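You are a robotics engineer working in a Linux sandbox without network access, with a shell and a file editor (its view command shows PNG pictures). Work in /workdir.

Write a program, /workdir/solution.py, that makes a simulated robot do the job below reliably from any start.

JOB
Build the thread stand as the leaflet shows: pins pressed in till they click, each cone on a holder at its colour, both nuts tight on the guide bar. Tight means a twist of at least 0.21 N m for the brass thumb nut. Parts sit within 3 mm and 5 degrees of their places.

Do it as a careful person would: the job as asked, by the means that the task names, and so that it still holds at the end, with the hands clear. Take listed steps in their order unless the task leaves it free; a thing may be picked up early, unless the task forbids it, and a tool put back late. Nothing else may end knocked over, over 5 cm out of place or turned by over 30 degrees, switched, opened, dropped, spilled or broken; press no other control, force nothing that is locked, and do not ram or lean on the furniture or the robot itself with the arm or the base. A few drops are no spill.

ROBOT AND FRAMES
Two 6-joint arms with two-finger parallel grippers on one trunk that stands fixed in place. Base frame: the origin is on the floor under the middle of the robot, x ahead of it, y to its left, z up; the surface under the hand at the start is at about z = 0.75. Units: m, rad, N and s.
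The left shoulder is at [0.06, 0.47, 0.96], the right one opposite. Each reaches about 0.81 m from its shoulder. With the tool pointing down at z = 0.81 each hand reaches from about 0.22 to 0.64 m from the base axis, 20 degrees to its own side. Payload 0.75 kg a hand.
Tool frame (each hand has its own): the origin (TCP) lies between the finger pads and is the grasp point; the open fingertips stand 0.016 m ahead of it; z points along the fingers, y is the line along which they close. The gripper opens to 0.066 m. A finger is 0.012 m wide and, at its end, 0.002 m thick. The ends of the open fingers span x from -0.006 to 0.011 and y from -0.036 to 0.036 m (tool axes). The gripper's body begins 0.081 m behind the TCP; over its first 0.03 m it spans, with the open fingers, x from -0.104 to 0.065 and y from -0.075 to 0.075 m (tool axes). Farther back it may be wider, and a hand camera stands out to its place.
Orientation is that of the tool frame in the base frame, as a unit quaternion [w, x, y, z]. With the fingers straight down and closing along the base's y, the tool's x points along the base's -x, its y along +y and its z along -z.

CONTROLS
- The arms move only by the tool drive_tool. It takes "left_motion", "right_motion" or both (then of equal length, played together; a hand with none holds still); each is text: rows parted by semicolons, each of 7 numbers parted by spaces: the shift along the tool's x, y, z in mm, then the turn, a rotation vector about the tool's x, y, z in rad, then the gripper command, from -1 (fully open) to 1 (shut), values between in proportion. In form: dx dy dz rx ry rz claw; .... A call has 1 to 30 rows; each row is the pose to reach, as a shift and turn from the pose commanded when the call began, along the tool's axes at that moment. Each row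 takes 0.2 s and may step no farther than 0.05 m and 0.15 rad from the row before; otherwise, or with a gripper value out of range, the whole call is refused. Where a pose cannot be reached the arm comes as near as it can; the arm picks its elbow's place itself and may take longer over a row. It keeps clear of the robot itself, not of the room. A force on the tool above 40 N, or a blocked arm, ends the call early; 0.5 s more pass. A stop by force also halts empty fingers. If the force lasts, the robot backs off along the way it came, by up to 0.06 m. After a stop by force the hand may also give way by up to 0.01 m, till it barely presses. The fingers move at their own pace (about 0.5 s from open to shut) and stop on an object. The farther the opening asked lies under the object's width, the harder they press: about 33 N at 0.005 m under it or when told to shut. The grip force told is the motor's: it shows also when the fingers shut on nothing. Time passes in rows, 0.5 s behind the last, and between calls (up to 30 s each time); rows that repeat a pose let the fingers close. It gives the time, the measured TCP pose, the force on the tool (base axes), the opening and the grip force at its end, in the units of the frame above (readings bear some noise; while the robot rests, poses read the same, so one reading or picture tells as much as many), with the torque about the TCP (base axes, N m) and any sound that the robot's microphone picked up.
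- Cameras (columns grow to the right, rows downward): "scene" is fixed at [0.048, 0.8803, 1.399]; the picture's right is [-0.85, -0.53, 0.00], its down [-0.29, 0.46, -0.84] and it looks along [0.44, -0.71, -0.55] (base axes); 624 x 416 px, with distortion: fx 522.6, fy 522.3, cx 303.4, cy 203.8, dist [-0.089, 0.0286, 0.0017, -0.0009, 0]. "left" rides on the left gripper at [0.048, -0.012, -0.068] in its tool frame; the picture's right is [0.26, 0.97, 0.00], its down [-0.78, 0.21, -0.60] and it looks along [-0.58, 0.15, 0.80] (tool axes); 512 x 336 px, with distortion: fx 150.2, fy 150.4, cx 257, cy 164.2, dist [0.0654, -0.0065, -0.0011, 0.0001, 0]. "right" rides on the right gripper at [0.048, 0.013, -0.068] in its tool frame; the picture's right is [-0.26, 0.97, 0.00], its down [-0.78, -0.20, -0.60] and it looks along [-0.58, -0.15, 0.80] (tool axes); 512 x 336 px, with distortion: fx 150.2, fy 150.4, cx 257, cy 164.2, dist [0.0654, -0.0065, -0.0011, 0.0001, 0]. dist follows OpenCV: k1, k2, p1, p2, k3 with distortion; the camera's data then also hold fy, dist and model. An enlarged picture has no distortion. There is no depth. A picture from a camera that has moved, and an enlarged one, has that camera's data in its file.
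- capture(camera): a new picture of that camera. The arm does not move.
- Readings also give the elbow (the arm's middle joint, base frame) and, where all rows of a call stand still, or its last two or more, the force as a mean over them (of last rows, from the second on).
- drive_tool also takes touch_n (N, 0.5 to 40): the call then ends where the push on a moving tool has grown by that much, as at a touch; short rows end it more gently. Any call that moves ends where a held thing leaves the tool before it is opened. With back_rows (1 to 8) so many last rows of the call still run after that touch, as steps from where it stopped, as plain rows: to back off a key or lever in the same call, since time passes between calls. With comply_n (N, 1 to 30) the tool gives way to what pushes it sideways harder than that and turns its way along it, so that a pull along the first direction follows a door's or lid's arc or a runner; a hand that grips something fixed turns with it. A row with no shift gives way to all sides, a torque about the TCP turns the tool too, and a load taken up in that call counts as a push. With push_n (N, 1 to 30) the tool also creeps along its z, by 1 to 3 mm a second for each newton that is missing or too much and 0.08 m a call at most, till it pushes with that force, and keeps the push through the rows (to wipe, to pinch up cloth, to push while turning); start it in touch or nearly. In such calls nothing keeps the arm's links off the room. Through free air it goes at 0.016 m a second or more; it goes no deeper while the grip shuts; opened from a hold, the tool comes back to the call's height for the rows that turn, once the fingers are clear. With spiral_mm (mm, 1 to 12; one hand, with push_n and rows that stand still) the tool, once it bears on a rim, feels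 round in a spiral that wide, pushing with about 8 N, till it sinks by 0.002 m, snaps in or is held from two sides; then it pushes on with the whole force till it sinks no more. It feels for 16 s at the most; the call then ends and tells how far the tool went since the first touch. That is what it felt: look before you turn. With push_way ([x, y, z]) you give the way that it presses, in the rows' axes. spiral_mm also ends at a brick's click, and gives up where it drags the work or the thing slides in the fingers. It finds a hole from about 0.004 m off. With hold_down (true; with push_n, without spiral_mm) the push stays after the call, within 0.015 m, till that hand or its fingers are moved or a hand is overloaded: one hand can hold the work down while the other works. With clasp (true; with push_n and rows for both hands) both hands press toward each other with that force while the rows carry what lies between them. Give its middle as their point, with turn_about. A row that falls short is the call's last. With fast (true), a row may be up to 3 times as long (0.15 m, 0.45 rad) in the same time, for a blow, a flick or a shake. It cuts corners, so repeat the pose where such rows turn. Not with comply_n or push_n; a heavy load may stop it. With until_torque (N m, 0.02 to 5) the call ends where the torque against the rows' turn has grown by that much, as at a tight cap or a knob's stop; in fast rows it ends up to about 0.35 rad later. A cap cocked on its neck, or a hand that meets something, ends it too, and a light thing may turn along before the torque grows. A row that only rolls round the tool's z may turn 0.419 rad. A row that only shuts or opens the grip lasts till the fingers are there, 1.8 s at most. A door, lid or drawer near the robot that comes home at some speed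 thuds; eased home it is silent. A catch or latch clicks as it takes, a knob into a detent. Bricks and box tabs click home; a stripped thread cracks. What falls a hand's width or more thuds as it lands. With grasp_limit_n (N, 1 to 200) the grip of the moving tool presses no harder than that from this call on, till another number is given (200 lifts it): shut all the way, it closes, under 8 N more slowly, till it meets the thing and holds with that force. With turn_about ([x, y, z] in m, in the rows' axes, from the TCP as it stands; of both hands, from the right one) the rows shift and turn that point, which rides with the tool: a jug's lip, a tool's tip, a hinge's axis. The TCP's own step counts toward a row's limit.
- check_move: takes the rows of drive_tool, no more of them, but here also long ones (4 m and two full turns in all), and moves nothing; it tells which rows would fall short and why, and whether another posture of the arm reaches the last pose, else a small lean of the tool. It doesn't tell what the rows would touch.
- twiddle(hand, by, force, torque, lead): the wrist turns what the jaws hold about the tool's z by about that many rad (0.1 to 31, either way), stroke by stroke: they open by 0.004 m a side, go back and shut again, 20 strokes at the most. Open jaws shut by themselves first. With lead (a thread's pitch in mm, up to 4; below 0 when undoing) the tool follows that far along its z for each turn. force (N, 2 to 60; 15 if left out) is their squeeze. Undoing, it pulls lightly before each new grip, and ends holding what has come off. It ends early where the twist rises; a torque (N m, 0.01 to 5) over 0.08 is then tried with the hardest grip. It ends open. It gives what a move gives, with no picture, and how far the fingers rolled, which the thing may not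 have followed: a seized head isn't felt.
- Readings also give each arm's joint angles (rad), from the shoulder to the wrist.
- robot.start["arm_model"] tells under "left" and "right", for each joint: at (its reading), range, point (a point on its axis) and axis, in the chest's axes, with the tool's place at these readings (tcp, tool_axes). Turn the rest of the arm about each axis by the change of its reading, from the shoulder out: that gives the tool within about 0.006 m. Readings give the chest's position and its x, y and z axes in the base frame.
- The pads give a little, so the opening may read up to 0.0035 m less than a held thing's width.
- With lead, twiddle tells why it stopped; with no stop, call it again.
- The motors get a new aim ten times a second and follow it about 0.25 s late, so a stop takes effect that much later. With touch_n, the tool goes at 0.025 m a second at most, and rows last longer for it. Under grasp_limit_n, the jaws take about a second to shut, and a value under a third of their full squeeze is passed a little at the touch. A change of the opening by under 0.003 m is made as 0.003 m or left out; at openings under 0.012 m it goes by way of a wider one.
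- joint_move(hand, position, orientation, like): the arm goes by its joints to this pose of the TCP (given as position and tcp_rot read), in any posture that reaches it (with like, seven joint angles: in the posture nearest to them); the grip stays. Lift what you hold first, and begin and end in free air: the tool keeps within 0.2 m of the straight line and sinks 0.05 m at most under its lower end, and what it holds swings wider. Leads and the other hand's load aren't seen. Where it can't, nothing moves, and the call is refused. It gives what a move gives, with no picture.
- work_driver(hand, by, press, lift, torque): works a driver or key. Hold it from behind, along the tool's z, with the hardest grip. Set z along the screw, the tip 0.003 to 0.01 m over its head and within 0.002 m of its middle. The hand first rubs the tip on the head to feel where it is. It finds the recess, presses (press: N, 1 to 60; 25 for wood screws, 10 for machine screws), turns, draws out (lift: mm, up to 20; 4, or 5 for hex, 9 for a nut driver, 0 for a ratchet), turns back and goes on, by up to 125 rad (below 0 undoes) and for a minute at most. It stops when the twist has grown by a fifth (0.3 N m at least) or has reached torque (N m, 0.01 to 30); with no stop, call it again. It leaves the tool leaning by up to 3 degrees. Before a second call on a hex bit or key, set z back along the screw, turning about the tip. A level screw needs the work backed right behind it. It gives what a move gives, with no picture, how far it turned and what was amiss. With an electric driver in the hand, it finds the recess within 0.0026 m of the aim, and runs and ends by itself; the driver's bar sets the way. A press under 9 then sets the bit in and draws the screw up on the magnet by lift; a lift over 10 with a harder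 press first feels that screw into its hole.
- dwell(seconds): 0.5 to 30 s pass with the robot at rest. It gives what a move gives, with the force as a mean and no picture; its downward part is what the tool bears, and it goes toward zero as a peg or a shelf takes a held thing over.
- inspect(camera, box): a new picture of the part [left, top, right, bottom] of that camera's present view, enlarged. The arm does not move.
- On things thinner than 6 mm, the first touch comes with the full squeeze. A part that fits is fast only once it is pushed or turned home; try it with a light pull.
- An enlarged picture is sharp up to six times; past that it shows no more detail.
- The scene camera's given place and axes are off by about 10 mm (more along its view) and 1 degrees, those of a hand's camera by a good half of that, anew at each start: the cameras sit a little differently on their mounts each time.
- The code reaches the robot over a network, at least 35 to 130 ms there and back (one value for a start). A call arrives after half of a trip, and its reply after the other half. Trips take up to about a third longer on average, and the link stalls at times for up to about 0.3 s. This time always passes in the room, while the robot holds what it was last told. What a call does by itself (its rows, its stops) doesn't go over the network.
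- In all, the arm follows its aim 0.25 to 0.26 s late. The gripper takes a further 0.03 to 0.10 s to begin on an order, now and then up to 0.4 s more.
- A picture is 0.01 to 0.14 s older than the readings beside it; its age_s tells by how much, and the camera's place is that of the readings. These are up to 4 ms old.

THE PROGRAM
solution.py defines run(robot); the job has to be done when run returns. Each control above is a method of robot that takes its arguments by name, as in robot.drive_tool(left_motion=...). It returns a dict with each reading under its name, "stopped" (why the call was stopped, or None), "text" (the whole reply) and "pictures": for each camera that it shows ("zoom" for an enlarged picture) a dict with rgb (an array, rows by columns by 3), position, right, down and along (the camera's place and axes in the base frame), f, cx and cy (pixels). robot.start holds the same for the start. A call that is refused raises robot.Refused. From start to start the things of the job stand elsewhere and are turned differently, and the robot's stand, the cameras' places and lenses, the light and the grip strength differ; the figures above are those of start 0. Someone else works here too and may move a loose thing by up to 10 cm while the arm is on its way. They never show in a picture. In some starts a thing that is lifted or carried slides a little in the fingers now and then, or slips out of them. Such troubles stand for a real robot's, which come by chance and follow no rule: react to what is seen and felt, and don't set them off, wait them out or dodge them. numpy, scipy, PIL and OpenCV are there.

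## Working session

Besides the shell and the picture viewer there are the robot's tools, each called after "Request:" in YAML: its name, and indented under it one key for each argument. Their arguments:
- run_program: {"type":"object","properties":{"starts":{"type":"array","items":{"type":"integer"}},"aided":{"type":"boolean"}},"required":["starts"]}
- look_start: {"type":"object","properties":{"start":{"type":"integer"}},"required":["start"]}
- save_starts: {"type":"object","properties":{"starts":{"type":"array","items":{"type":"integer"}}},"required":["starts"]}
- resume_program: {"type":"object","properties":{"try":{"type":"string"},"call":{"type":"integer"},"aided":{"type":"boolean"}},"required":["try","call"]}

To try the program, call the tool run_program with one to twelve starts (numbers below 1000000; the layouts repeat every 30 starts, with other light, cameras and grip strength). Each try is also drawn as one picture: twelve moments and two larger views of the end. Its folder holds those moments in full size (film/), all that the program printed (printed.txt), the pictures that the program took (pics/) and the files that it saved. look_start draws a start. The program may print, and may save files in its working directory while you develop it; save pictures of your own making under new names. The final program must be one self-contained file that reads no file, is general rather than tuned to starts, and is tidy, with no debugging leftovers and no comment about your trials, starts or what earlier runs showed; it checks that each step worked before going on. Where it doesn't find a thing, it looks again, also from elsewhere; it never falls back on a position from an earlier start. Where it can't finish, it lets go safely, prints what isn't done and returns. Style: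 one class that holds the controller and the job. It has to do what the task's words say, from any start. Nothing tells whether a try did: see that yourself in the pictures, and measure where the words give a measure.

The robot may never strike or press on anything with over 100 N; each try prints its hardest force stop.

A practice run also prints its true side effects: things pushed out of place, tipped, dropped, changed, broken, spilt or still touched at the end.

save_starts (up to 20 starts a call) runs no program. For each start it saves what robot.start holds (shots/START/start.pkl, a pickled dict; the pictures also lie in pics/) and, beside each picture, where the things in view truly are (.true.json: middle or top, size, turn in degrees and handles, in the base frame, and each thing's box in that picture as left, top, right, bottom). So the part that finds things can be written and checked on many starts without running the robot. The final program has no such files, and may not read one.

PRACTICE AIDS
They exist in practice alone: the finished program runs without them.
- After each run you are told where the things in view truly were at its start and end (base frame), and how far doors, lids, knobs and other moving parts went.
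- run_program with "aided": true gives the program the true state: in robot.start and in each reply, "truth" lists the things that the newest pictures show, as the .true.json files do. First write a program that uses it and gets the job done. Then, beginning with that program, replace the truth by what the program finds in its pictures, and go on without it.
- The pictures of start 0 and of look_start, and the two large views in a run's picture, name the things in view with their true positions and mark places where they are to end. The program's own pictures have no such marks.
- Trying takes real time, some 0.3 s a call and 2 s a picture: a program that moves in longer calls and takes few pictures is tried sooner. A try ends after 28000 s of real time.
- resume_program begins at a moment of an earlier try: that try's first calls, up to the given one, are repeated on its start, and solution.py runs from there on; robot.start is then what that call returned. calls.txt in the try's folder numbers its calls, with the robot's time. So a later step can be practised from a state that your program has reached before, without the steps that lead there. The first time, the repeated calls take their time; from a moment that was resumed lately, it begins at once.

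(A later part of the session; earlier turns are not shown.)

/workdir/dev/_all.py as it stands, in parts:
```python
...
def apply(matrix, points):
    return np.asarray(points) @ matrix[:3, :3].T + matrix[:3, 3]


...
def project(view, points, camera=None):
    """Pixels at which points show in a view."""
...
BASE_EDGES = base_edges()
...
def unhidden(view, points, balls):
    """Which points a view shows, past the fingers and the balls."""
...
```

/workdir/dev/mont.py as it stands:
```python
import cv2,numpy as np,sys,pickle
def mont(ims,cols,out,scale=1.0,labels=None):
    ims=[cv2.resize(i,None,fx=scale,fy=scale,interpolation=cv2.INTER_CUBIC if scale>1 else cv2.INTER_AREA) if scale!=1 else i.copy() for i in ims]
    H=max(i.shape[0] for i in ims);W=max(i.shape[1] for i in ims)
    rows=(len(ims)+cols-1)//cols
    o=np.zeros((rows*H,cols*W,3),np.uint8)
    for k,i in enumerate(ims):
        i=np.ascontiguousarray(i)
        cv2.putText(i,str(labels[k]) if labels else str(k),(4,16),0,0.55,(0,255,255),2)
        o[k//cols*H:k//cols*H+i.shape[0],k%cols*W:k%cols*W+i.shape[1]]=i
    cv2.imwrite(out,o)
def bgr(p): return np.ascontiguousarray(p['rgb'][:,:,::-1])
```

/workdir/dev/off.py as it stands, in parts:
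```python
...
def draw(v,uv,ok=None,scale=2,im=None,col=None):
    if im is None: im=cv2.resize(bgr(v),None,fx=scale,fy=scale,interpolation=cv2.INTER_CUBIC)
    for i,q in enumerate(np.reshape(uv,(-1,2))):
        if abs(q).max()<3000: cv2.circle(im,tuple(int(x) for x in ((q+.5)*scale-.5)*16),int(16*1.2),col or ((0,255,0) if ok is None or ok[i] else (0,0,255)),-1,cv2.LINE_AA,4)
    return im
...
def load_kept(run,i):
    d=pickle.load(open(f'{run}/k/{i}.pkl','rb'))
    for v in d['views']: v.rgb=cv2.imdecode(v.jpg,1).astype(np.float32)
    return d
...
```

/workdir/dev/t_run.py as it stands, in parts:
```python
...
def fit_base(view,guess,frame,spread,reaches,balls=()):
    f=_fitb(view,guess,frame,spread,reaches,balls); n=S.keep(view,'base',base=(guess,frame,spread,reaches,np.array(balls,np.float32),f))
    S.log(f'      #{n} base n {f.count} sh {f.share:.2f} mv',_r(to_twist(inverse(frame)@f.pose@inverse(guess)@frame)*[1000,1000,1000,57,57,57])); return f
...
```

```bash
cd /workdir; cat dev/off.py; cat src/e_base.py; sed -n 1,140p src/d0_survey.py
```

```text
import sys,pickle,glob,os
sys.path.insert(0,'/workdir/dev')
src=''.join(open(f).read() for f in sorted(glob.glob('/workdir/src/*.py')) if not os.path.basename(f).startswith('z'))
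exec(compile(src,'/workdir/dev/_all.py','exec')); open('/workdir/dev/_all.py','w').write(src)
from mont import mont
class Fake:
    def __init__(s,n): s.start=pickle.load(open(f'/workdir/shots/{n}/start.pkl','rb'))
def builder(n): return ThreadStandBuilder(Fake(n))
def bgr(v): return np.ascontiguousarray(v.rgb.astype(np.uint8)[:,:,::-1])
def draw(v,uv,ok=None,scale=2,im=None,col=None):
    if im is None: im=cv2.resize(bgr(v),None,fx=scale,fy=scale,interpolation=cv2.INTER_CUBIC)
    for i,q in enumerate(np.reshape(uv,(-1,2))):
        if abs(q).max()<3000: cv2.circle(im,tuple(int(x) for x in ((q+.5)*scale-.5)*16),int(16*1.2),col or ((0,255,0) if ok is None or ok[i] else (0,0,255)),-1,cv2.LINE_AA,4)
    return im
np.set_printoptions(suppress=True,linewidth=170)
def over(v,kind,P,im=None,scale=1,col=(0,255,0),balls=()):
    if im is None: im=cv2.resize(bgr(v),None,fx=scale,fy=scale,interpolation=cv2.INTER_CUBIC)
    e,w=usable_edges(v,SHAPES[kind] if isinstance(kind,str) else kind,P,balls)
    for q in project(v,e[:,:3]): cv2.circle(im,tuple(int(x) for x in ((q+.5)*scale-.5)*16),10,col,-1,cv2.LINE_AA,4)
    return im
def rep(f):
    return f'{np.round(f.pose[:3,3]*1000,1)} ax {np.round(np.degrees(f.pose[:2,2]),1)} yaw {np.degrees(heading(f.pose)):.1f} share {f.share:.2f} n {f.count:.0f} strain {f.strain:.1f} doubt {np.round(f.doubt[:3]*1000,2)} {np.round(np.degrees(f.doubt[3:]),2)}'
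def load_survey(run):
    n=int(run.split('start')[-1]); s=builder(n%30); d=pickle.load(open(run+'/survey.pkl','rb'))
    s.arms=d['arms']; s.stations=d['stations']; s.sightings=d['sightings']; s.base=s.stations[-1]
    for v in d['views']: v.rgb=v.rgb.astype(np.float32)
    return s,d['views']
def mosaic(views,z=TABLE):
    P=level_grid(z).reshape(-1,3); A=[]
    for v in views:
        ok=unhidden(v,P,()); c=np.full((len(P),3),np.nan); u=project(v,P[ok])
        c[ok]=np.stack([ndimage.map_coordinates(v.rgb[...,k],u[:,::-1].T,order=1) for k in range(3)],1)*205/v.white; A.append(c)
    import warnings; warnings.simplefilter('ignore')
    return np.ascontiguousarray(np.nan_to_num(np.nanmedian(A,0)).clip(0,255).reshape(*GRID.shape[:2],3).astype(np.uint8)[::-1,::-1,::-1])
def gpx(p,k=1): return (int((GRID.shape[1]-1-(p[1]-GRID[0,0,1])/CELL+.5)*k),int((GRID.shape[0]-1-(p[0]-GRID[0,0,0])/CELL+.5)*k))
def load_kept(run,i):
    d=pickle.load(open(f'{run}/k/{i}.pkl','rb'))
    for v in d['views']: v.rgb=cv2.imdecode(v.jpg,1).astype(np.float32)
    return d
def load_cp(run,c):
    class F: start=pickle.load(open(f'{run}/start.pkl','rb'))
    s=ThreadStandBuilder(F); s.__dict__.update(pickle.load(open(f'{run}/cp/{c}.pkl','rb'))); s.clear_of_robot=lambda *a:True; return s
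def of(s,k): return [p for p in s.parts if p.kind==k]
import json
def load_pics(run,s,count):
    views=[]; last={h:None for h in HANDS}
    for f in sorted(glob.glob(run+'/pics/*.json')):
        b=os.path.basename(f); n=int(b.split('_')[0]); hand=b.split('_')[1][:-5]
        if n==0 or hand not in HANDS: continue
        d=json.load(open(f)); d['rgb']=cv2.imread(f[:-4]+'png')[:,:,::-1].copy(); arm=s.arms[hand]
        T=s.read_camera(d)@inverse(arm.nominal_mount); a=arm.rest.copy() if last[hand] is None else last[hand]
        for t in s.sweep(arm,s.chain(arm,a)[0],T,0.05): a=s.solve(arm,t,a)
        a=s.solve(arm,T,a); last[hand]=a; views.append(s.view_of(arm,d,a,OPEN))
        if len(views)==count: break
    return views

    # ---------------------------------------------------------------- moving the base within easy reach

    def strain(self, places):
        """How hard the arms have to stretch to build on the base at each of some places (x, y, yaw)."""
        holes, sockets = spots_on(places, HOLES), spots_on(places, SOCKETS)

        def reaching(spots, easy, width):
            near = (np.maximum(0.255 - spots[..., 0], 0) / 0.02) ** 2
            return [near + (np.maximum(np.linalg.norm(spots - arm.points[1, :2], axis=-1) - easy, 0) / width) ** 2
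                    for arm in self.arms.values()]

        total = reaching(sockets.mean(1), 0.53, 0.035)[1]
        for spots, easy, width in ((holes, 0.58, 0.04), (sockets, 0.57, 0.03)):
            left, right = reaching(spots, easy, width)
            total += np.minimum(right, 3 + (left + right).min(1, keepdims=True) + left).sum(1)
        left, right = reaching(holes, 0.57, 0.04)
        total += 2 * np.minimum(left, 1.5 + right).sum(1)
        left, right = reaching(sockets, 0.49, 0.02)
        return total + np.minimum(right, 1 + left).sum(1)

    def best_station(self):
        """The best place for the base that it can be drawn to over the bare table."""
        here, room = np.array([*self.base[:2, 3], heading(self.base)]), self.table_room(["base"])
        outline = box_edge((0, 0, 0), PLATE, (12, 6), margin=0)[:, :3]
        places = np.array([here, *product(np.arange(0.26, 0.47, 0.01), np.arange(-0.16, 0.22, 0.01),
                                          here[2] + np.radians(np.arange(-90, 91, 7.5)))])
        change = places - here
        cost = self.strain(places) + 1.5 * change[:, 2] ** 2 + 3 * np.linalg.norm(change[:, :2], axis=1)
        cost[1:] += 1 if len(self.stations) == 1 else 3
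        cost[1:] += (np.maximum(0.022 - least_room(room, places[1:], outline), 0) / 0.008) ** 2
        cost[1:][spots_on(places[1:], outline)[..., 0].min(1) < 0.19] = np.inf
        for t in np.linspace(0.1, 1, 10):
            wanted = min(least_room(room, here[None], outline)[0] - 0.003 + 0.012 * t, 0.008)
            cost[1:][least_room(room, here + t * (places[1:] - here), outline) < wanted] = np.inf
        for k in np.argsort(cost)[:300:4]:
            holds = None if k == 0 else self.socket_holds(flat_pose(*places[k]))
            if k == 0 or holds is not None:
                return flat_pose(*places[k]), holds
        return self.base, None

    def spine(self, arm, tools):
        """For each pose of the tool, points along the middle of the hand and the forearm."""
        _, elbow, wrist = self.posture(arm, tools)
        body = [tools[:, :3] @ (x, 0, z, 1) for x, z in product((-0.06, 0.02), (-0.11, -0.16))]
        return np.stack(body + [wrist + (elbow - wrist) * t for t in np.linspace(0, 1, 6)], 1)

    def socket_holds(self, goal):
        """For each arm a hold on a socket that serves all the way of the base to goal, or None."""
        grasps, effort = GRASPS["socket"]
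        balls, kind, arms = self.balls(["base"]), KINDS["socket"], list(self.arms.values())
        holds = np.vstack([pose(place=socket) @ grasps.reshape(-1, 4, 4) for socket in SOCKETS])
        way = np.array([blend(self.base, goal, t) @ holds for t in np.linspace(0, 1, 5)])
        pull = (way[-1] - way[0])[:, :3, 3]
        effort = np.tile(np.repeat(effort, kind.spins), 2) + 20 * np.abs(np.cross(way[2, :, :3, 1], pull)[:, 2])
        left, right = (self.tool_costs(arm, way.reshape(-1, 4, 4), kind.opening, balls, kind.rise).reshape(5, -1).max(0)
                       + effort for arm in arms)
        costs = left[:, None] + right
        for tools in way:
            apart = cdist(*(self.spine(arm, tools).reshape(-1, 3) for arm in arms))
            apart = apart.reshape(len(holds), -1, len(holds), len(apart) // len(holds)).min((1, 3))
            costs += (np.maximum(0.16 - apart, 0) / 0.02) ** 2
        costs[cdist(holds[:, :3, 3], holds[:, :3, 3]) < 0.1] = np.inf
        while costs.min() < 16:
            chosen = np.unravel_index(costs.argmin(), costs.shape)
            for side, (arm, hold) in enumerate(zip(arms, chosen)):
                if not all(self.clear_of_robot(arm, tool, kind.opening) for tool in way[[0, -1], hold]):
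                    np.moveaxis(costs, side, 0)[hold] = np.inf
                    break
            else:
                return holds[list(chosen)]
        return None

    def drag_base(self, goal, holds):
        """Draws the base over the table by both sockets."""
        arms, kind = list(self.arms.values()), KINDS["socket"]
        for arm, hold in zip(arms, holds):
            arm.opening = kind.opening
            self.travel(arm, self.hover(arm, self.base @ hold, SAFE_HEIGHT + 0.018), alone=arm is arms[0])
            self.review(self.see_base(arm, apply(self.base, hold[:3, 3])))
            self.move(arm, self.hover(arm, self.base @ hold, TABLE + 0.095))
            self.see_base(arm, apply(self.base, hold[:3, 3]))
            self.move(arm, self.hover(arm, self.base @ hold, TABLE + 0.075), self.base @ hold, step=0.01)
            self.grip(arm, 0)
            if not self.grips(arm, "socket"):
                raise Setback("the fingers have missed a socket of the base")
        self.base_lost = True
        way = self.line(flattened(self.base), shifted(goal, 0.005 * unit((goal - flattened(self.base))[:3, 3])), 0.012)
        self.play(arms, [self.lead(arm, [place @ hold for place in way]) for arm, hold in zip(arms, holds)])
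        self.set_base(goal)
        for arm in arms:
            self.let_go(arm, kind.opening, 0.08)

    def find_base(self):
        """Finds the base anew with both cameras."""
        moved = True
        outlooks = ((0.3, 0.25, 0.94), (-0.7, 0.45, 0.92), (1.2, 0.2, 1.0), (-0.2, 0.1, 1.04), (0.6, 0.5, 1.08))
        for arm in reversed(self.arms.values()):
            seen = 0
            for outlook in outlooks:
                if seen < 2 and self.sight_base(self.look_at(arm, self.base[:2, 3], *outlook), moved):
                    seen, moved = seen + 1, False
        if moved:
            raise Unfinished("the base is not to be found")
        self.base_lost = False

    def place_base(self):
        """Brings the base to where both arms can build on it."""
        for _ in range(6):
            try:
                if self.base_lost:
                    self.find_base()
                goal, holds = self.best_station()
                if holds is None:
                    return
                self.drag_base(goal, holds)
            except Setback:
                self.recover()
                with suppress(Setback):
                    self.park(self.arms["right"])

    # ---------------------------------------------------------------- finding the base, and calibrating on it

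    def set_base(self, place):
        """Takes the base, with all that sits on it, to be at a place."""
        for part in self.parts:
            if part.seat is not None:
                part.pose = place @ inverse(self.base) @ part.pose
        self.base = place

    def sight_base(self, view, moved=False):
        """Looks for the base in a view, and fits the arms' errors to all the views that showed it."""
        yaws = np.radians(np.arange(0, 360, 6))
        if self.base is not None and not moved:
            yaws = heading(self.base) + np.radians(np.arange(-9, 10, 3))
        score, guess = match_flat([view], BASE_PATCHES, TABLE + PLATE[2], yaws)
        balls = self.balls(["base"])
        fit = fit_base(view, guess, guess, (0.006, 0.006, 0.012, 0.05, 0.05, 0.05), (8, 6, 4, 3, 2, 2), balls)
        if score < 1.0 or fit.count < 80 or fit.share < 0.65:
            return False
        if self.base is None or moved or np.linalg.norm((guess - self.stations[-1])[:2, 3]) > 0.06:
            self.stations.append(guess)
        self.sightings.append((view, fit, len(self.stations) - 1))
        plate = apply(fit.pose, box_edge((0, 0.005, PLATE[2]), (0.1, 0.035), (9, 3))[:, :3])
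        plate = plate[unhidden(view, plate, balls)]
        if len(plate) > 18:
            view.arm.white = np.percentile(sample(view.rgb, project(view, plate)), 70, axis=0)
        self.calibrate()
        return True

    def calibrate(self):
        """Fits the joints' offsets, the cameras' mounts and the places where the base has stood."""
        arms = list(self.arms.values())
        spread = np.tile([0.02, 0.02, 0.02, 0.05, 0.05, 0.05, 0.005, 0.005, 0.005, 0.008, 0.008, 0.008], 2)

        def misses(x):
            errors, stations = dict(zip(HANDS, x[:24].reshape(2, 2, 6))), x[24:].reshape(-1, 3)
            found = [x[:24] / spread]
            for view, fit, station in self.sightings:
                camera = self.camera(view.arm, view.angles, *errors[view.arm.hand])
                pixels = project(view, apply(flat_pose(*stations[station]), fit.points), camera)
                found.append(0.3 * ((pixels - fit.pixels) * fit.normals).sum(1))
            return np.concatenate(found)

        start = [np.r_[arm.offsets, arm.mount] for arm in arms] + [[*at[:2, 3], heading(at)] for at in self.stations]
        fit = least_squares(misses, np.concatenate(start), x_scale=0.001, loss="soft_l1", f_scale=2, max_nfev=12)
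        for arm, errors in zip(arms, fit.x[:24].reshape(2, 2, 6)):
            arm.offsets, arm.mount = errors
        self.stations = [flat_pose(*row) for row in fit.x[24:].reshape(-1, 3)]
        self.set_base(self.stations[-1])

    def look_from(self, arm, spot, turn, pitch, z):
        """Brings a camera to where it shows a spot of the table clear of the fingers, from the height z."""
        spot = np.array([*spot[:2], TABLE])
        towards = spot - arm.points[1]
        rot = hand_rotation(np.arctan2(towards[1], towards[0]) + turn * arm.side, pitch)
        sight, eye = rot @ [-0.15, 0, 1], rot @ arm.nominal_mount[:3, 3]
        tool = pose(rot, spot + sight * (z + eye[2] - spot[2]) / sight[2] - eye)
        wrist = apply(tool, (0, 0, -HAND_LENGTH)) - arm.points[1]
        reach, limit = np.linalg.norm(wrist[:2]), np.sqrt(0.56 ** 2 - wrist[2] ** 2)
        tool = shifted(tool, unit(wrist * [1, 1, 0]) * (np.clip(reach, 0.2, limit) - reach))
        tool = shifted(tool, (max(0.26 - tool[0, 3], 0), 0, 0))
        while self.clearance(arm, tool[None], OPEN, self.balls())[0] < 0.025 and tool[2, 3] < 1.15:
            tool = self.raised(arm, tool, tool[2, 3] + 0.02)
        with suppress(Setback):
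            self.travel(arm, tool)

    def look_at(self, arm, *outlook):
        self.look_from(arm, *outlook)
        return self.view(arm)

    def renewed(self, views):
        """The views with their poses and colours as now calibrated."""
        return [self.view_of(view.arm, view.picture, view.angles, view.gap) for view in views]

    def look_round(self):
        """Looks over the table with each camera from several sides, and calibrates on the base."""
        views, self.fixtures = [], [slab(pose(), (0, -800), (900, 800, 965))]
        outlooks = ((0.6, 0.3, 1.06), (-0.7, 0.5, 1.01), (-0.2, 0.1, 1.01), (1.3, 0.25, 1.01), (0.2, 0.65, 1.03),
                    (-1.2, 0.2, 1.03), (0.9, 0.55, 1.06), (0.0, 0.35, 1.1))
        for arm in self.arms.values():
            self.park(arm)
        for arm in self.arms.values():
            views.append(self.view(arm))
            seen = 0
            for outlook in outlooks:
                if seen < 5:
                    views.append(self.look_at(arm, (0.45, 0) if self.base is None else self.base[:2, 3], *outlook))
                    seen += self.sight_base(views[-1])
            if seen < 3:
                raise Unfinished(f"the {arm.hand} camera does not show the base")
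            for x, y, turn in ((0.33, 0.3, 1.9), (0.5, 0.36, 0.4), (0.32, 0.3, -0.8))[arm.hand == "right":]:
                views.append(self.look_at(arm, (x, y * arm.side), turn, 0.1, 1.04))
        self.fixtures = []
        return self.renewed(views)

    # ---------------------------------------------------------------- finding everything else

    def survey(self):
        """Finds the base, the bare table, the leaflet and all the parts."""
        views = self.look_round()
        cells = level_grid(TABLE)
        cloth = colour_at(views, "cloth", cells)
        self.free = (np.nan_to_num(cloth) > 0.7).sum(0) >= np.maximum(2, 0.35 * np.isfinite(cloth).sum(0))
        self.free = ndimage.binary_opening(self.free, iterations=2)
        from_base = box_distance(apply(inverse(self.base), cells), -PLATE, PLATE)
        self.free |= ndimage.binary_closing(self.free | (from_base < 0.004), iterations=4) & (from_base < 0.04)
        hull = cv2.convexHull(np.argwhere(self.free)[:, ::-1].astype(np.int32))
        self.zone = cv2.fillConvexPoly(np.zeros(self.free.shape, np.uint8), hull, 1) > 0

        score, leaflet = match_flat(views, LEAFLET_PATCHES, TABLE, np.radians(np.arange(-30, 31, 2)))
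        if score > 1.2:
            self.fixtures.append(slab(leaflet @ pose(rotation([0, np.pi / 6, 0])), (0, -215), (60, 215, 300)))
            behind = apply(inverse(leaflet), cells)
            self.zone &= (behind[..., 0] < 0.02) | (np.abs(behind[..., 1]) > 0.22)

        board = self.find_board(views)
        self.fixtures += [slab(board, (-155, -23), (153, 137, 8)), slab(board, (-150, 92), (22, 121, 20)),
                          slab(board, (45, 91), (150, 121, 43))]
        for kind, spots in DELIVERED.items():
            for spot in spots:
                self.add_part(kind, "yellow" if kind == "nut" else "grey", board @ pose(place=np.array(spot) / 1000))

        zone = self.zone & (slab_distance(self.slabs(), level_grid(TABLE + 0.007)) > 0)
        by_cones = np.zeros_like(zone)
        for colour in THREADS:
            found = self.find(views, "cone", colour, zone)
            self.add_part("cone", colour, found[0] if found else None)
            for place in found:
                by_cones |= np.linalg.norm(GRID - place[:2, 3], axis=2) < 0.27
        found = self.find(views, "holder", "grey", zone & by_cones, len(HOLES))
        for place in found + [None] * (len(HOLES) - len(found)):
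            self.add_part("holder", "grey", place)
        self.find_lost()

        patches, _ = ndimage.label(ndimage.binary_opening(zone & ~self.free, iterations=12))
        clutter = (patches > 0) & ~np.isin(patches, map_at(patches, self.balls()[:, :2], 0))
        if clutter.any():
            self.from_clutter = 0.025 - depth_in(clutter)
```

```bash
cd /workdir; cat > dev/vb.py <<'E'
from off import *
run,ids=sys.argv[1],sys.argv[2:]
ims=[]
for i in ids:
    d=load_kept(run,i); v=d['views'][0]; guess,frame,spread,reaches,balls,f=d['base']
    f=fit_base(v,guess,frame,spread,reaches,balls)
    e=BASE_EDGES[unhidden(v,apply(f.pose,BASE_EDGES[:,:3]),balls)]
    im=draw(v,project(v,apply(f.pose,e[:,:3])),col=(0,0,255))
    im=draw(v,f.pixels,im=im,col=(0,255,0)); ims.append(im); print(f.count,f.tried,f.share)
cv2.imwrite('/workdir/v.png',np.vstack(ims))
E
cd dev; python3 vb.py ../runs/068_start302 82
```

```text
24 62 0.3870967741935484
```

View /workdir/v.png

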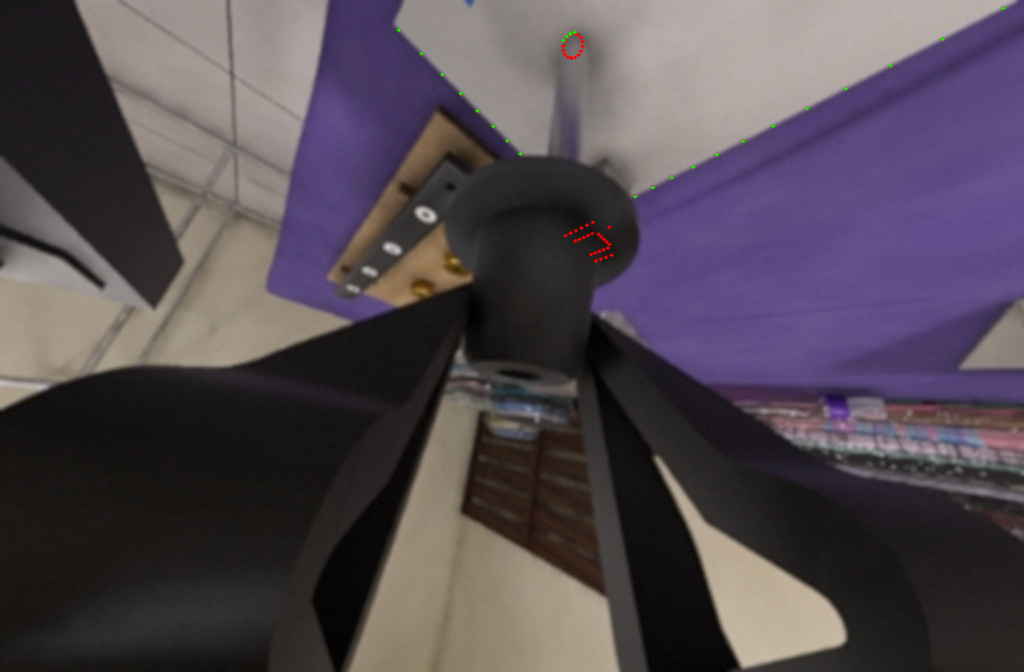

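```bash
cd /workdir; cat src/a1_head.py; cat src/a3_space.py
```

```text
"""Builds the thread stand of the leaflet with two arms, guided by the hand cameras.

Poses are 4 x 4 matrices in the robot's base frame, lengths are in metres.
"""
from contextlib import contextmanager, suppress
from itertools import product
from types import SimpleNamespace

import cv2
import numpy as np
from scipy import ndimage
from scipy.optimize import least_squares
from scipy.spatial.distance import cdist
from scipy.spatial.transform import Rotation

HANDS = ("left", "right")
TABLE = 0.75
UP = np.array([0.0, 0.0, 1.0])
DOWN = np.diag([-1.0, 1.0, -1.0])
OPEN = 0.066
SAFE_HEIGHT = 0.878

# The twist to be read at the wrist for a tight nut: 0.21 N m, and a margin for the joint's friction.
# Below FREE, a nut still runs freely.
TIGHT, FREE = 0.32, 0.07

# The arms: readings of the six real joints, and how far each trails its aim
# (rad per N m of weight; rad of friction; rad of friction per N m).
JOINTS = [0, 1, 3, 4, 5, 6]
SAG = np.array([0, 2.55, 2.6, 18, 10, 0]) / 1000
FRICTION = np.array([2.5, 3.2, 3.2, 3.0, 3.6, 3.3]) / 1000
LOAD_FRICTION = np.array([0, 1.5, 1.6, 5, 6, 0]) / 1000
UPPER_ARM, FOREARM, HAND_LENGTH = 0.306, 0.3, 0.2

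# Corners of a finger in the tool's frame (mm), y counted from its gripping face.
FINGER = [(x, y, z) for z, half, thick in ((17, 7.5, 4), (-20, 14, 18), (-45, 20, 39), (-62, 22, 39))
          for x in (-half, half) for y in (-0.5, thick)]

# The stand's base, in its own frame: x along it, z up from the table.
PLATE = np.array([0.155, 0.067, 0.016])
HOLES = np.array([[x, -0.013, 0.016] for x in (-0.108, -0.036, 0.036, 0.108)])
MARKS = HOLES * [1, 0, 1] + [0, -0.056, 0]
SOCKETS = np.array([[x, 0.047, 0.056] for x in (-0.135, 0.135)])

# Where the foot of each part is to end, in the base's frame and in the leaflet's order.
SEATS = {"pin": HOLES - UP * 0.010, "holder": HOLES, "cone": HOLES + UP * 0.004, "mast": SOCKETS - UP * 0.04,
         "bar": SOCKETS.mean(0, keepdims=True) + UP * 0.146, "nut": SOCKETS + UP * 0.154}

# Ways to hold each kind of part, the best first: the height above its foot in mm, the lean of the fingers
# from its axis in degrees and, for a hold with the fingertips, how many mm the tool stays back.
# ROLLS are sideways leans that a hold may have besides. SHIFTS are further holds that only serve to
# turn a fallen part over, and TURNS the tilts at which it is let go on the table meanwhile.
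HOLDS = {"pin": [(64, 20), (64, 10), (64, 30), (60, 38), (55, 46), (50, 56, 12)],
         "holder": [(34, lean) for lean in (5, -5, 15, 25, 35, 45)],
         "cone": [(84, lean) for lean in (5, -5, 15, 25, 35, 45)],
         "mast": [(137, 15), (138, 5), (132, 23), (124, 30)],
         "bar": [(13, lean) for lean in (0, 10, 20, 30, 40)] + [(17, 0), (17, 15)],
         "nut": [(21, lean) for lean in (0, 10, 20, 30, 40)],
         "socket": [(-9, lean) for lean in (10, 0, 20, 30, 40, 48)]}
ROLLS = {"bar": (8, -8, 16, -16)}
SHIFTS = {kind: [(height, lean * way, back) for lean in leans for way in (1, -1)] for kind, height, back, leans in (
    ("pin", 42, 12, (70, 90, 110)),
    ("holder", 34, 0, (65, 77, 88, 105, 125)),
    ("cone", 72, 0, (45, 55, 65, 80, 97, 115, 130)),
    ("mast", 95, 11, (48, 56, 72, 90, 110)),
    ("nut", 12, 11, (50, 57, 75, 100, 138, 146, 170)))}
TURNS = {"pin": (90,), "holder": (33, 110), "cone": (96.7,), "mast": (90,), "bar": (), "nut": (20, 104)}

# spins: in how many turns a part is the same; width: what the fingers hold; opening: their gap round it;
# rise: the lift that frees it; depth: how far it slides into its seat; sure: the share of its edges
# that a picture of it shows at least; play: how far it may turn between the pads.
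KINDS = {name: SimpleNamespace(**dict(zip("spins width opening rise depth sure play".split(), row))) for name, *row in (
    ("pin", 24, 0.012, 0.032, 0.04, 0.010, 0.45, 0.02),
    ("holder", 24, 0.033, 0.056, 0.03, 0.070, 0.62, 0.04),
    ("cone", 24, 0.044, 0.064, 0.03, 0.066, 0.55, 0.04),
    ("mast", 4, 0.014, 0.036, 0.055, 0.040, 0.42, 0.008),
    ("bar", 2, 0.024, 0.036, 0.03, 0.020, 0.55, 0.02),
    ("nut", 24, 0.027, 0.046, 0.03, 0.012, 0.6, 0.04),
    ("socket", 4, 0.028, 0.054, 0.04, 0.0, 0.0, 0.0))}

# Level offsets that cover a widening disc evenly, for seeking a hole.
SPIRAL = np.array([[np.cos(2.4 * k), np.sin(2.4 * k), 0] for k in range(24)]) * np.sqrt(np.arange(24))[:, None]


@contextmanager
def trying_hold(part, tool):
    """Leaves a hold noted as failed, unless the steps within come to their end."""
    part.failed_holds.append(tool)
    yield
    part.failed_holds.pop()


def rotation(vector):
    return cv2.Rodrigues(np.array(vector, float))[0]


def rotvec(matrix):
    return Rotation.from_matrix(matrix[:3, :3]).as_rotvec()


def pose(rot=np.eye(3), place=(0, 0, 0)):
    out = np.eye(4)
    out[:3, :3], out[:3, 3] = rot, place
    return out


def from_twist(six):
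    return pose(rotation(six[3:6]), six[:3])


def to_twist(matrix):
    return np.r_[matrix[:3, 3], rotvec(matrix)]


def inverse(matrix):
    return pose(matrix[:3, :3].T, -matrix[:3, :3].T @ matrix[:3, 3])


def apply(matrix, points):
    return np.asarray(points) @ matrix[:3, :3].T + matrix[:3, 3]


def shifted(matrix, shift):
    return pose(matrix[:3, :3], matrix[:3, 3] + shift)


def flat_pose(x, y, yaw, z=TABLE):
    return pose(rotation(UP * yaw), (x, y, z))


def heading(matrix):
    return np.arctan2(matrix[1, 0], matrix[0, 0])


def wrap(angle):
    return (angle + np.pi) % (2 * np.pi) - np.pi


def unit(vector):
    return vector / (np.linalg.norm(vector, axis=-1, keepdims=True) + 1e-12)


def square_up(matrix):
    u, _, vt = np.linalg.svd(matrix)
    return u @ vt


def hand_rotation(yaw, pitch=0.0):
    """Fingers down, the camera looking towards yaw, the fingers leaning that way by pitch."""
    return rotation(UP * yaw) @ rotation([0, -pitch, 0]) @ DOWN


def along_axis(axis):
    """The rotation that has its z along an axis and its y level."""
    return rotation(UP * np.arctan2(axis[1], axis[0])) @ rotation([0, np.arccos(np.clip(axis[2], -1, 1)), 0])


def flattened(matrix):
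    return flat_pose(*matrix[:2, 3], heading(matrix))


def tilt_of(matrix):
    return np.arccos(np.clip(matrix[2, 2], -1, 1))


def blend(a, b, t):
    """The pose a share t of the way from a to b."""
    turn = rotvec(b[:3, :3] @ a[:3, :3].T)
    return pose(rotation(turn * t) @ a[:3, :3], a[:3, 3] + t * (b[:3, 3] - a[:3, 3]))


def project(view, points, camera=None):
    """Pixels at which points show in a view."""
    local = apply(inverse(view.pose if camera is None else camera), points)
    depth = np.maximum(local[..., 2], 1e-4)
    x, y = local[..., 0] / depth, local[..., 1] / depth
    k1, k2, p1, p2 = view.dist[:4]
    r2 = np.minimum(x * x + y * y, 5)
    gain = 1 + k1 * r2 + k2 * r2 * r2
    return np.stack([view.f * (x * gain + 2 * p1 * x * y + p2 * (r2 + 2 * x * x)) + view.cx,
                     view.fy * (y * gain + p1 * (r2 + 2 * y * y) + 2 * p2 * x * y) + view.cy], -1)


def rays(view, pixels):
    lens = np.array([[view.f, 0, view.cx], [0, view.fy, view.cy], [0, 0, 1]])
    flat = cv2.undistortPointsIter(np.array(pixels, float).reshape(-1, 1, 2), lens, view.dist,
                                   None, None, (3, 30, 1e-8))[:, 0]
    return unit(np.c_[flat, np.ones(len(flat))]) @ view.pose[:3, :3].T


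def in_picture(view, pixels, margin=3):
    size = np.array(view.rgb.shape[1::-1])
    return ((pixels > margin) & (pixels < size - 1 - margin)).all(-1)


def sample(image, pixels):
    """The values of an image between its pixels."""
    grid = np.asarray(pixels, np.float32)
    single = grid.ndim == 2
    grid = np.ascontiguousarray(grid[:, None] if single else grid)
    out = cv2.remap(image, grid, None, cv2.INTER_LINEAR, borderMode=cv2.BORDER_REPLICATE)
    return out[:, 0] if single else out


def line_edge(a, b, count, margin=0.12):
    """An edge is an array of rows: a point on it and its direction there."""
    a, b = np.array(a, float), np.array(b, float)
    share = np.linspace(margin, 1 - margin, count)[:, None]
    return np.c_[a + (b - a) * share, np.tile(unit(b - a), (count, 1))]


def box_edge(centre, half, counts, sense=1, margin=0.15):
    """A level rectangle; with sense 1 its inside lies to the left, seen from above."""
    corners = np.array(centre) + np.array([[-1, -1, 0], [1, -1, 0], [1, 1, 0], [-1, 1, 0]]) * [*half[:2], 0]
    sides = [line_edge(corners[i], corners[(i + 1) % 4], counts[i % 2], margin) for i in range(4)]
    return np.vstack(sides) * [1, 1, 1, sense, sense, sense]


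def ring_edge(centre, radius, count, sense=1):
    """A level circle; with sense 1 its inside lies to the left, seen from above."""
    angle = np.arange(count) * 2 * np.pi / count
    out = np.c_[np.cos(angle), np.sin(angle), 0 * angle]
    return np.c_[np.array(centre) + radius * out, sense * np.cross(UP, out)]


def moved_edge(matrix, edge):
    return np.c_[apply(matrix, edge[:, :3]), edge[:, 3:] @ matrix[:3, :3].T]


def edge_pixels(view, edge, camera=None):
    """An edge's pixels, and its normals there, which point to its left."""
    pixels = project(view, edge[:, :3], camera)
    along = unit(project(view, edge[:, :3] + 1e-4 * edge[:, 3:], camera) - pixels)
    return pixels, np.c_[along[:, 1], -along[:, 0]]


def find_steps(image, pixels, normals, reach):
    """The steepest rise of the image along each normal (of a colour image: its steepest change)."""
    offsets = np.arange(-reach - 2, reach + 2.01, 0.5)
    along = np.c_[-normals[:, 1], normals[:, 0]]
    grid = pixels[:, None] + normals[:, None] * offsets[None, :, None]
    profile = sum(sample(image, grid + k * along[:, None]) for k in (-1, 0, 1)) / 3
    slope = 2 * ndimage.gaussian_filter1d(profile, 1.6, axis=1, order=1)
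    if slope.ndim == 3:
        slope = np.linalg.norm(slope, axis=2)
    peak = np.zeros(slope.shape, bool)
    peak[:, 4:-4] = (slope[:, 4:-4] >= slope[:, 3:-5]) & (slope[:, 4:-4] >= slope[:, 5:-3])
    score = np.maximum(slope, 0) * peak * np.exp(-0.5 * (offsets / reach) ** 2)
    best = np.clip(score.argmax(1), 1, len(offsets) - 2)
    row = np.arange(len(pixels))
    before, top, after = slope[row, best - 1], slope[row, best], slope[row, best + 1]
    strength = top * (score[row, best] > 0)
    fine = np.clip(0.25 * (before - after) / np.minimum(before - 2 * top + after, -1e-6), -0.5, 0.5)
    return pixels + normals * (offsets[best] + fine)[:, None], strength


def base_edges():
    """The edges of the base, with its light faces to their left."""
    edges = [box_edge((0, 0, PLATE[2]), PLATE, (30, 14), margin=0.04)]
    edges += [box_edge(mark, (0.01985, 0.00685), (6, 4), -1) for mark in MARKS]
    edges += [ring_edge(hole, 0.0036, 16, -1) for hole in HOLES]
    for socket in SOCKETS:
        edges += [box_edge(socket, (0.014, 0.014), (7, 7)), box_edge(socket, (0.0073, 0.0073), (5, 5), -1)]
    return np.vstack(edges)


BASE_EDGES = base_edges()


class Unfinished(Exception):
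    """A step of the job could not be done."""


class Setback(Unfinished):
    """A step went wrong in a way that another try may put right."""


# -------------------------------------------------------------------- room to move in

def column(radius, low, high, top_radius=None):
    """Balls (x, y, z, radius) that fill a column about the z axis, from mm."""
    top_radius = radius if top_radius is None else top_radius
    count = int(np.ceil((high - low) / radius)) + 1
    z, size = np.linspace(low, high, count), np.linspace(radius, top_radius, count)
    return np.c_[0 * z, 0 * z, z, size] / 1000


def moved_balls(matrix, balls):
    return np.c_[apply(matrix, balls[:, :3]), balls[:, 3]]


BALLS = {
    "pin": column(6.5, 6, 75),
    "holder": np.vstack([column(19, 19, 27), np.c_[ring_edge((0, 0, 0.004), 0.026, 16)[:, :3], np.full(16, 0.004)]]),
    "cone": np.vstack([column(27, 24, 90, 18), np.c_[ring_edge((0, 0, 0.008), 0.02, 10)[:, :3], np.full(10, 0.008)]]),
    "mast": np.vstack([column(9.5, 9, 180), column(4, 190, 203)]),
    "bar": np.array([[x, y, 0.004, 0.007] for x in np.linspace(-0.144, 0.144, 25) for y in (-0.006, 0.006)]),
    "nut": np.array([[0, 0, 0.006, 0.012]]),
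    "socket": column(18, 20, 42),
}


def gripper_boxes(gap):
    """Boxes (low corner, high corner) that enclose the gripper, in the tool's frame."""
    boxes = [(-104, -75, -111, 65, 75, -81), (-104, -50, -215, 45, 50, -111), (30, -30, -100, 65, 30, -67)]
    for low, high, half, thick in ((2, 16, 8, 7), (-12, 2, 11, 13), (-32, -12, 16, 25), (-81, -32, 24, 40)):
        inner, outer = gap * 500, gap * 500 + thick
        boxes += [(-half, inner, low, half, outer, high), (-half, -outer, low, half, -inner, high)]
    return np.array(boxes).reshape(-1, 2, 3) / 1000


def tips_height(tools, gap):
    """How high above the table the lower of the fingertips stands, at each pose of the tool."""
    up = tools[..., 2, :]
    return up[..., 3] + 0.016 * up[..., 2] - 0.007 * np.abs(up[..., 0]) - (gap / 2 + 0.003) * np.abs(up[..., 1]) - TABLE


def box_distance(points, low, high):
    beyond = np.maximum(low - points, points - high)
    return np.linalg.norm(np.maximum(beyond, 0), axis=-1) + np.minimum(beyond.max(-1), 0)


def slab(place, low, high):
    """A block that stands on the table, from its corners in mm in the frame of place."""
    return SimpleNamespace(place=place, low=np.array([*low, -100]) / 1000, high=np.array(high) / 1000)


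ROBOT_BODY = [slab(pose(), (-300, -600), (160, 600, 828)), slab(pose(), (-50, -570), (145, -370, 875)),
              slab(pose(), (-50, 370), (145, 570, 875))]


def slab_distance(slabs, points):
    distance = points[..., 2] - TABLE
    for block in slabs:
        distance = np.minimum(distance, box_distance(apply(inverse(block.place), points), block.low, block.high))
    return distance


def tool_angles(tool):
    """Yaw, pitch and roll of a tool; with no roll as for hand_rotation."""
    yaw, pitch, roll = Rotation.from_matrix(tool[:3, :3] @ DOWN).as_euler("ZYX")
    return np.array([yaw, -pitch, roll])


def eased(count):
    """Shares of a way, one a row, that start and end gently."""
    t = np.arange(1, count + 1) / count
    return t - 0.7 * np.sin(2 * np.pi * t) / (2 * np.pi)


def grasp_poses(kind):
    """The tool's poses on a part, by hold and by turn about its axis, and what each hold costs.

    The turns come once more for each of the kind's ROLLS.
    """
    holds = np.array([(*hold, 0)[:3] for hold in HOLDS[kind] + SHIFTS.get(kind, [])], float)
    spins = np.arange(KINDS[kind].spins) * 2 * np.pi / KINDS[kind].spins
    tips = pose(place=(0, 0, 0.009))
    rolls = [tips @ pose(rotation([np.radians(roll), 0, 0])) @ inverse(tips) for roll in (0, *ROLLS.get(kind, ()))]
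    poses = [[pose(hand_rotation(spin, np.radians(lean)), UP * height / 1000) @ pose(place=-UP * back / 1000) @ roll
              for roll in rolls for spin in spins] for height, lean, back in holds]
    return np.array(poses), np.minimum(np.abs(holds[:, 1] - holds[0, 1]) / 26, 1.7) ** 2


GRASPS = {kind: grasp_poses(kind) for kind in KINDS}


def in_the_way(eyes, points, balls):
    """Which of the lines from eyes to points a ball stands in."""
    sight, depth = unit(points - eyes), np.linalg.norm(points - eyes, axis=-1)
    towards = balls[:, :3] - eyes[..., None, :]
    along = (sight[..., None, :] * towards).sum(-1)
    miss = (towards ** 2).sum(-1) - along ** 2
    return ((miss < balls[:, 3] ** 2) & (along > 0) & (along < depth[..., None] - balls[:, 3])).any(-1)


def spots_on(places, points):
    """Where points of the base lie on the table, for each of its places (x, y, yaw)."""
    spots = (places[:, :1] + 1j * places[:, 1:2]) + np.exp(1j * places[:, 2:]) * (points[:, 0] + 1j * points[:, 1])
    return np.stack([spots.real, spots.imag], -1)
```

```bash
cd /workdir; awk '/ADVANCE mast/{f=1} f' runs/068_start306/log.txt | head -24 | cut -c1-200; echo ......; tail -12 runs/068_start306/log.txt | cut -c1-200; echo; awk '/ADVANCE pin/{f=1} f' runs/068_start314/log.txt | grep -v '  press \|#' | sed -n 1,75p | cut -c1-170
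```

```text
627 c445 ADVANCE mast 0
627 c445  LEG mast [375.9 -483.4 758.0] ax [0.0 0.0] yaw -96 None
627 c445   LOSE mast grey None [375.9 -483.4 758.0] ax [0.0 0.0] yaw -96
630 c446     grip [368.7 -422.0 1087.2] F [-1 -0 -1] gap 0.066
633 c447     travel left [0.370 0.420 1.080] [-6 17 -0] err [0.0 1.9 -1.4] [0.1 0.2 0.2] F [5 -1 2] gap 0.064
638 c448     travel right [0.336 -0.406 1.020] [-71 17 0] err [-2.9 0.4 -0.2] [-0.0 0.1 0.3] F [1 0 2] gap 0.066
641 c450     travel right [0.273 -0.341 1.020] [-20 32 0] err [0.5 -0.7 -0.4] [-0.4 -0.0 0.0] F [3 3 2] gap 0.066
644 c452     travel right [0.365 -0.500 1.020] [15 3 -0] err [1.8 1.1 -1.5] [-0.2 -0.2 -0.1] F [-5 0 -3] gap 0.066
648 c454     travel right [0.353 -0.568 1.020] [66 17 0] err [0.3 -0.0 1.9] [0.1 -0.1 0.1] F [-3 1 -3] gap 0.066
648 c455       #165 mast [376.3 -486.3 756.0] ax [-0.1 -0.4] yaw -97 sh 0.69 mv [0.4 -2.9 -2.0]
648 c455 ADVANCE mast 0
648 c455  LEG mast [376.3 -486.3 756.0] ax [-0.1 -0.4] yaw -97 None
648 c455   LOSE mast grey None [376.3 -486.3 756.0] ax [-0.1 -0.4] yaw -97
650 c456     grip [353.5 -567.8 1021.9] F [-3 2 -1] gap 0.066
656 c457     travel right [0.337 -0.409 1.020] [-72 17 0] err [-2.4 -1.1 0.5] [0.2 0.1 0.0] F [5 2 1] gap 0.066
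660 c459     travel right [0.275 -0.344 1.020] [-20 32 -0] err [-0.2 -1.2 1.2] [-0.3 0.1 0.2] F [2 3 1] gap 0.066
663 c461     travel right [0.365 -0.503 1.020] [14 3 0] err [-1.1 -0.2 -1.4] [0.1 -0.0 -0.1] F [-4 1 -3] gap 0.066
666 c463     travel right [0.352 -0.571 1.020] [66 17 0] err [0.6 1.3 -0.3] [0.1 0.0 -0.3] F [-5 4 -3] gap 0.066
666 c464       #166 mast [376.4 -487.3 755.6] ax [-0.1 -0.1] yaw -97 sh 0.68 mv [0.1 -1.0 -0.4]
666 c464 ADVANCE mast 0
666 c464  LEG mast [376.4 -487.3 755.6] ax [-0.1 -0.1] yaw -97 None
666 c464   LOSE mast grey None [376.4 -487.3 755.6] ax [-0.1 -0.1] yaw -97
668 c465     grip [353.2 -569.8 1020.0] F [-3 2 -2] gap 0.066
675 c466     travel right [0.337 -0.409 1.020] [-72 17 0] err [-1.4 -0.7 -0.2] [0.0 0.2 0.2] F [2 1 1] gap 0.066
......
872 c563 !! Unfinished a mast could not be fitted
872 c563 Traceback (most recent call last):
  File "solution.py", line 2410, in run
    try: main(s,s.arms['right'],s.arms['left'])
         ~~~~^^^^^^^^^^^^^^^^^^^^^^^^^^^^^^^^^^
  File "solution.py", line 2332, in main
    if not any(p.done and p.kind==kind and p.seat==index for p in s.parts): s.fill(kind, index)
                                                                            ~~~~~~^^^^^^^^^^^^^
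  File "solution.py", line 2261, in fill
    raise Unfinished(f"a {kind} could not be fitted")
<run_path>.Unfinished: a mast could not be fitted


162 c67 ADVANCE pin 0
162 c68  LEG pin [402.0 -273.0 760.0] ax [0.0 0.0] yaw -90 cost 3.3 right grasp 64 [90 10 0] to 0 [327.2 18.9 756.0] ax [0.0 -0.0] yaw 67
168 c69     travel left [0.370 0.420 1.080] [-6 17 -0] err [-0.6 1.1 -0.7] [0.4 0.2 -0.1] F [4 -1 1] gap 0.0541
172 c70     travel right [0.402 -0.281 0.896] [90 10 0] err [1.4 2.0 1.2] [0.4 -0.2 -0.1] F [-5 -2 1] gap 0.0325
173 c73     move err [-1.8 1.0 -1.4] [-0.2 0.4 -0.1] F [1 1 2] gap 0.0325
175 c75     move err [-2.0 -0.9 -0.2] [-0.1 0.3 0.1] F [1 -0 2] gap 0.0325
176 c76     move err [1.0 0.6 0.7] [0.1 -0.4 0.1] F [-4 -2 1] gap 0.0325
176 c77     move err [-1.6 0.0 -0.8] [0.0 0.2 -0.1] F [-0 1 2] gap 0.0325
178 c78     grip [399.3 -277.0 822.1] F [1 0 2] gap 0.0107
179 c79     move err [1.2 -0.6 1.5] [-0.3 0.2 0.1] F [-0 1 -4] gap 0.0106
184 c81     travel right [0.327 0.019 0.852] [67 9 1] err [-2.0 -0.4 -1.6] [-0.0 0.0 0.0] F [1 -0 2] gap 0.0106
184 c83      foot [-1.4 -0.6 20.9]
185 c84     move err [0.2 0.6 1.3] [0.1 -0.2 -0.1] F [-3 -5 0] gap 0.0106
185 c85      foot [0.3 1.5 7.8]
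188 c86    peck 0.6 err [1.4 -0.2 -0.6] [0.0 -0.2 0.1] F [1 0 8] gap 0.0106
188 c87      foot [1.1 -1.6 -0.4]
190 c88    peck 0.4 err [0.2 0.0 -0.4] [0.2 -0.1 -0.1] F [-1 -1 7] gap 0.0106
190 c89      foot [-1.0 0.4 -0.6]
193 c90    peck 0.6 err [-0.6 0.5 -0.6] [0.2 0.0 0.3] F [-1 -3 7] gap 0.0106
193 c91      foot [-1.2 -0.2 -0.8]
196 c92    peck 1.1 err [0.2 -0.2 -1.1] [0.3 -0.2 -0.1] F [0 1 7] gap 0.0106
196 c93      foot [0.4 -1.0 -1.4]
198 c94    peck 1.5 err [-0.2 1.0 -1.5] [0.5 0.1 0.1] F [-2 -3 7] gap 0.0107
198 c95      foot [-1.2 1.2 -1.4]
206 c103   PRESS False err [1.0 2.7 2.9] [-0.1 0.3 -0.2] F [-2 -1 15] gap 0.0108
206 c104      foot [-0.9 1.4 -8.1]
206 c104   STUCK IN False [1.9]
207 c105     move err [0.6 0.4 -0.4] [0.0 0.0 -0.3] F [-5 -8 0] gap 0.0108
209 c106     grip [328.8 22.0 824.8] F [-4 -6 0] gap 0.0318
210 c107     move err [-0.9 0.1 -0.5] [-0.0 0.3 -0.1] F [5 7 -2] gap 0.0318
210 c107 ADVANCE pin 0
212 c108     travel right [0.327 0.019 0.880] [60 -0 0] err [0.6 -0.5 1.2] [0.1 -0.2 -0.1] F [-4 -9 -0] gap 0.0318
214 c111     grip [327.8 18.5 881.0] F [-3 -5 -0] gap 0.0
215 c112     move err [-1.4 -0.2 -2.2] [-0.1 0.1 -0.0] F [4 9 -1] gap 0.0
215 c113     move err [1.2 0.7 3.4] [0.2 0.1 0.1] F [1 3 -3] gap 0.0
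216 c114     move err [1.3 -0.8 2.4] [-0.0 -0.0 0.1] F [6 10 -0] gap 0.0
219 c117   PRESS False err [0.0 0.7 -13.8] [-0.7 0.3 0.1] F [-2 -4 1] gap 0.0
221 c118     move err [-0.1 1.8 0.7] [0.1 0.2 -0.0] F [1 2 -4] gap 0.0
221 c118 ADVANCE pin 0
222 c119     travel right [0.326 0.016 0.882] [60 -0 0] err [-0.5 -0.7 -1.8] [0.0 -0.2 -0.0] F [6 13 -0] gap 0.032
224 c122     grip [325.3 14.4 880.7] F [1 1 -2] gap 0.0
225 c123     move err [-0.5 -0.8 -2.2] [-0.4 0.1 0.1] F [1 1 2] gap 0.0
225 c124     move err [-1.0 -0.6 -0.3] [0.0 0.1 0.1] F [5 10 -2] gap 0.0
228 c127   PRESS False err [1.4 2.7 -8.4] [-0.4 0.1 -0.2] F [0 0 2] gap 0.0
230 c128     move err [-0.2 -0.7 -1.2] [-0.1 0.0 -0.2] F [5 10 -2] gap 0.0
230 c128 ADVANCE pin 0
231 c129     travel right [0.324 0.013 0.881] [60 -0 0] err [-1.2 -0.4 -1.5] [0.1 0.3 0.2] F [1 0 3] gap 0.032
232 c132     grip [322.6 11.5 876.2] F [-3 -6 0] gap 0.0
234 c133     move err [0.3 0.6 -1.3] [-0.1 0.1 -0.0] F [1 0 2] gap 0.0
237 c136   PRESS False err [-1.0 0.7 -11.4] [-0.9 0.3 0.1] F [2 5 1] gap 0.0
238 c137     move err [0.8 0.8 2.2] [0.2 -0.0 0.2] F [1 2 -3] gap 0.0
238 c137 ADVANCE pin 0
240 c138     travel right [0.324 0.013 0.882] [60 -0 0] err [1.1 -0.6 -1.1] [-0.3 -0.1 -0.2] F [0 1 4] gap 0.032
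241 c141     grip [325.2 12.5 878.4] F [1 2 2] gap 0.0
242 c142     move err [0.3 -0.2 -0.5] [0.1 -0.1 -0.0] F [1 0 2] gap 0.0
246 c146   PRESS False err [-0.8 -1.7 -15.9] [-1.1 0.6 0.2] F [1 3 1] gap 0.0
248 c147     move err [0.8 0.6 2.3] [0.3 -0.1 -0.1] F [2 6 -2] gap 0.0
248 c147 ADVANCE pin 0
249 c148     travel right [0.324 0.012 0.880] [60 -0 0] err [-0.6 -1.1 -3.4] [-0.4 0.3 0.1] F [-2 -2 0] gap 0.032
250 c151     grip [323.0 11.8 875.6] F [1 1 2] gap 0.0
252 c152     move err [-0.2 1.2 0.8] [0.2 -0.2 0.2] F [5 11 -0] gap 0.0
255 c155   PRESS False err [1.1 1.2 -16.1] [-1.2 0.6 -0.0] F [4 7 1] gap 0.0
256 c156     move err [-0.1 -0.5 0.6] [-0.1 0.1 -0.0] F [5 10 -2] gap 0.0
256 c156 ADVANCE pin 0
258 c157     travel right [0.322 0.008 0.880] [60 -0 0] err [0.2 -1.1 0.2] [-0.0 -0.2 0.2] F [2 -0 3] gap 0.032
259 c160     grip [322.6 6.1 876.6] F [-2 -4 1] gap 0.0
260 c161     move err [-0.4 0.1 0.6] [0.0 -0.2 -0.4] F [6 10 -2] gap 0.0
263 c164   PRESS False err [1.8 2.1 -21.9] [-1.3 0.7 0.2] F [5 8 -1] gap 0.0
265 c165     move err [0.7 -0.7 -1.0] [-0.5 -0.1 -0.0] F [5 9 -1] gap 0.0
265 c165 ADVANCE pin 0
266 c166     travel right [0.316 0.005 0.878] [60 -0 0] err [-0.0 0.8 4.7] [0.4 -0.3 0.2] F [1 1 2] gap 0.032
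268 c169     grip [315.1 5.3 880.0] F [1 2 2] gap 0.0
269 c170     move err [-0.9 0.1 -1.6] [0.0 0.1 0.3] F [-0 -1 1] gap 0.0
272 c173   PRESS False err [0.5 -0.2 -25.7] [-2.1 1.1 -0.0] F [7 12 -2] gap 0.0
274 c174     move err [-0.2 -1.0 -1.5] [-0.2 0.2 -0.1] F [6 10 -1] gap 0.0
```

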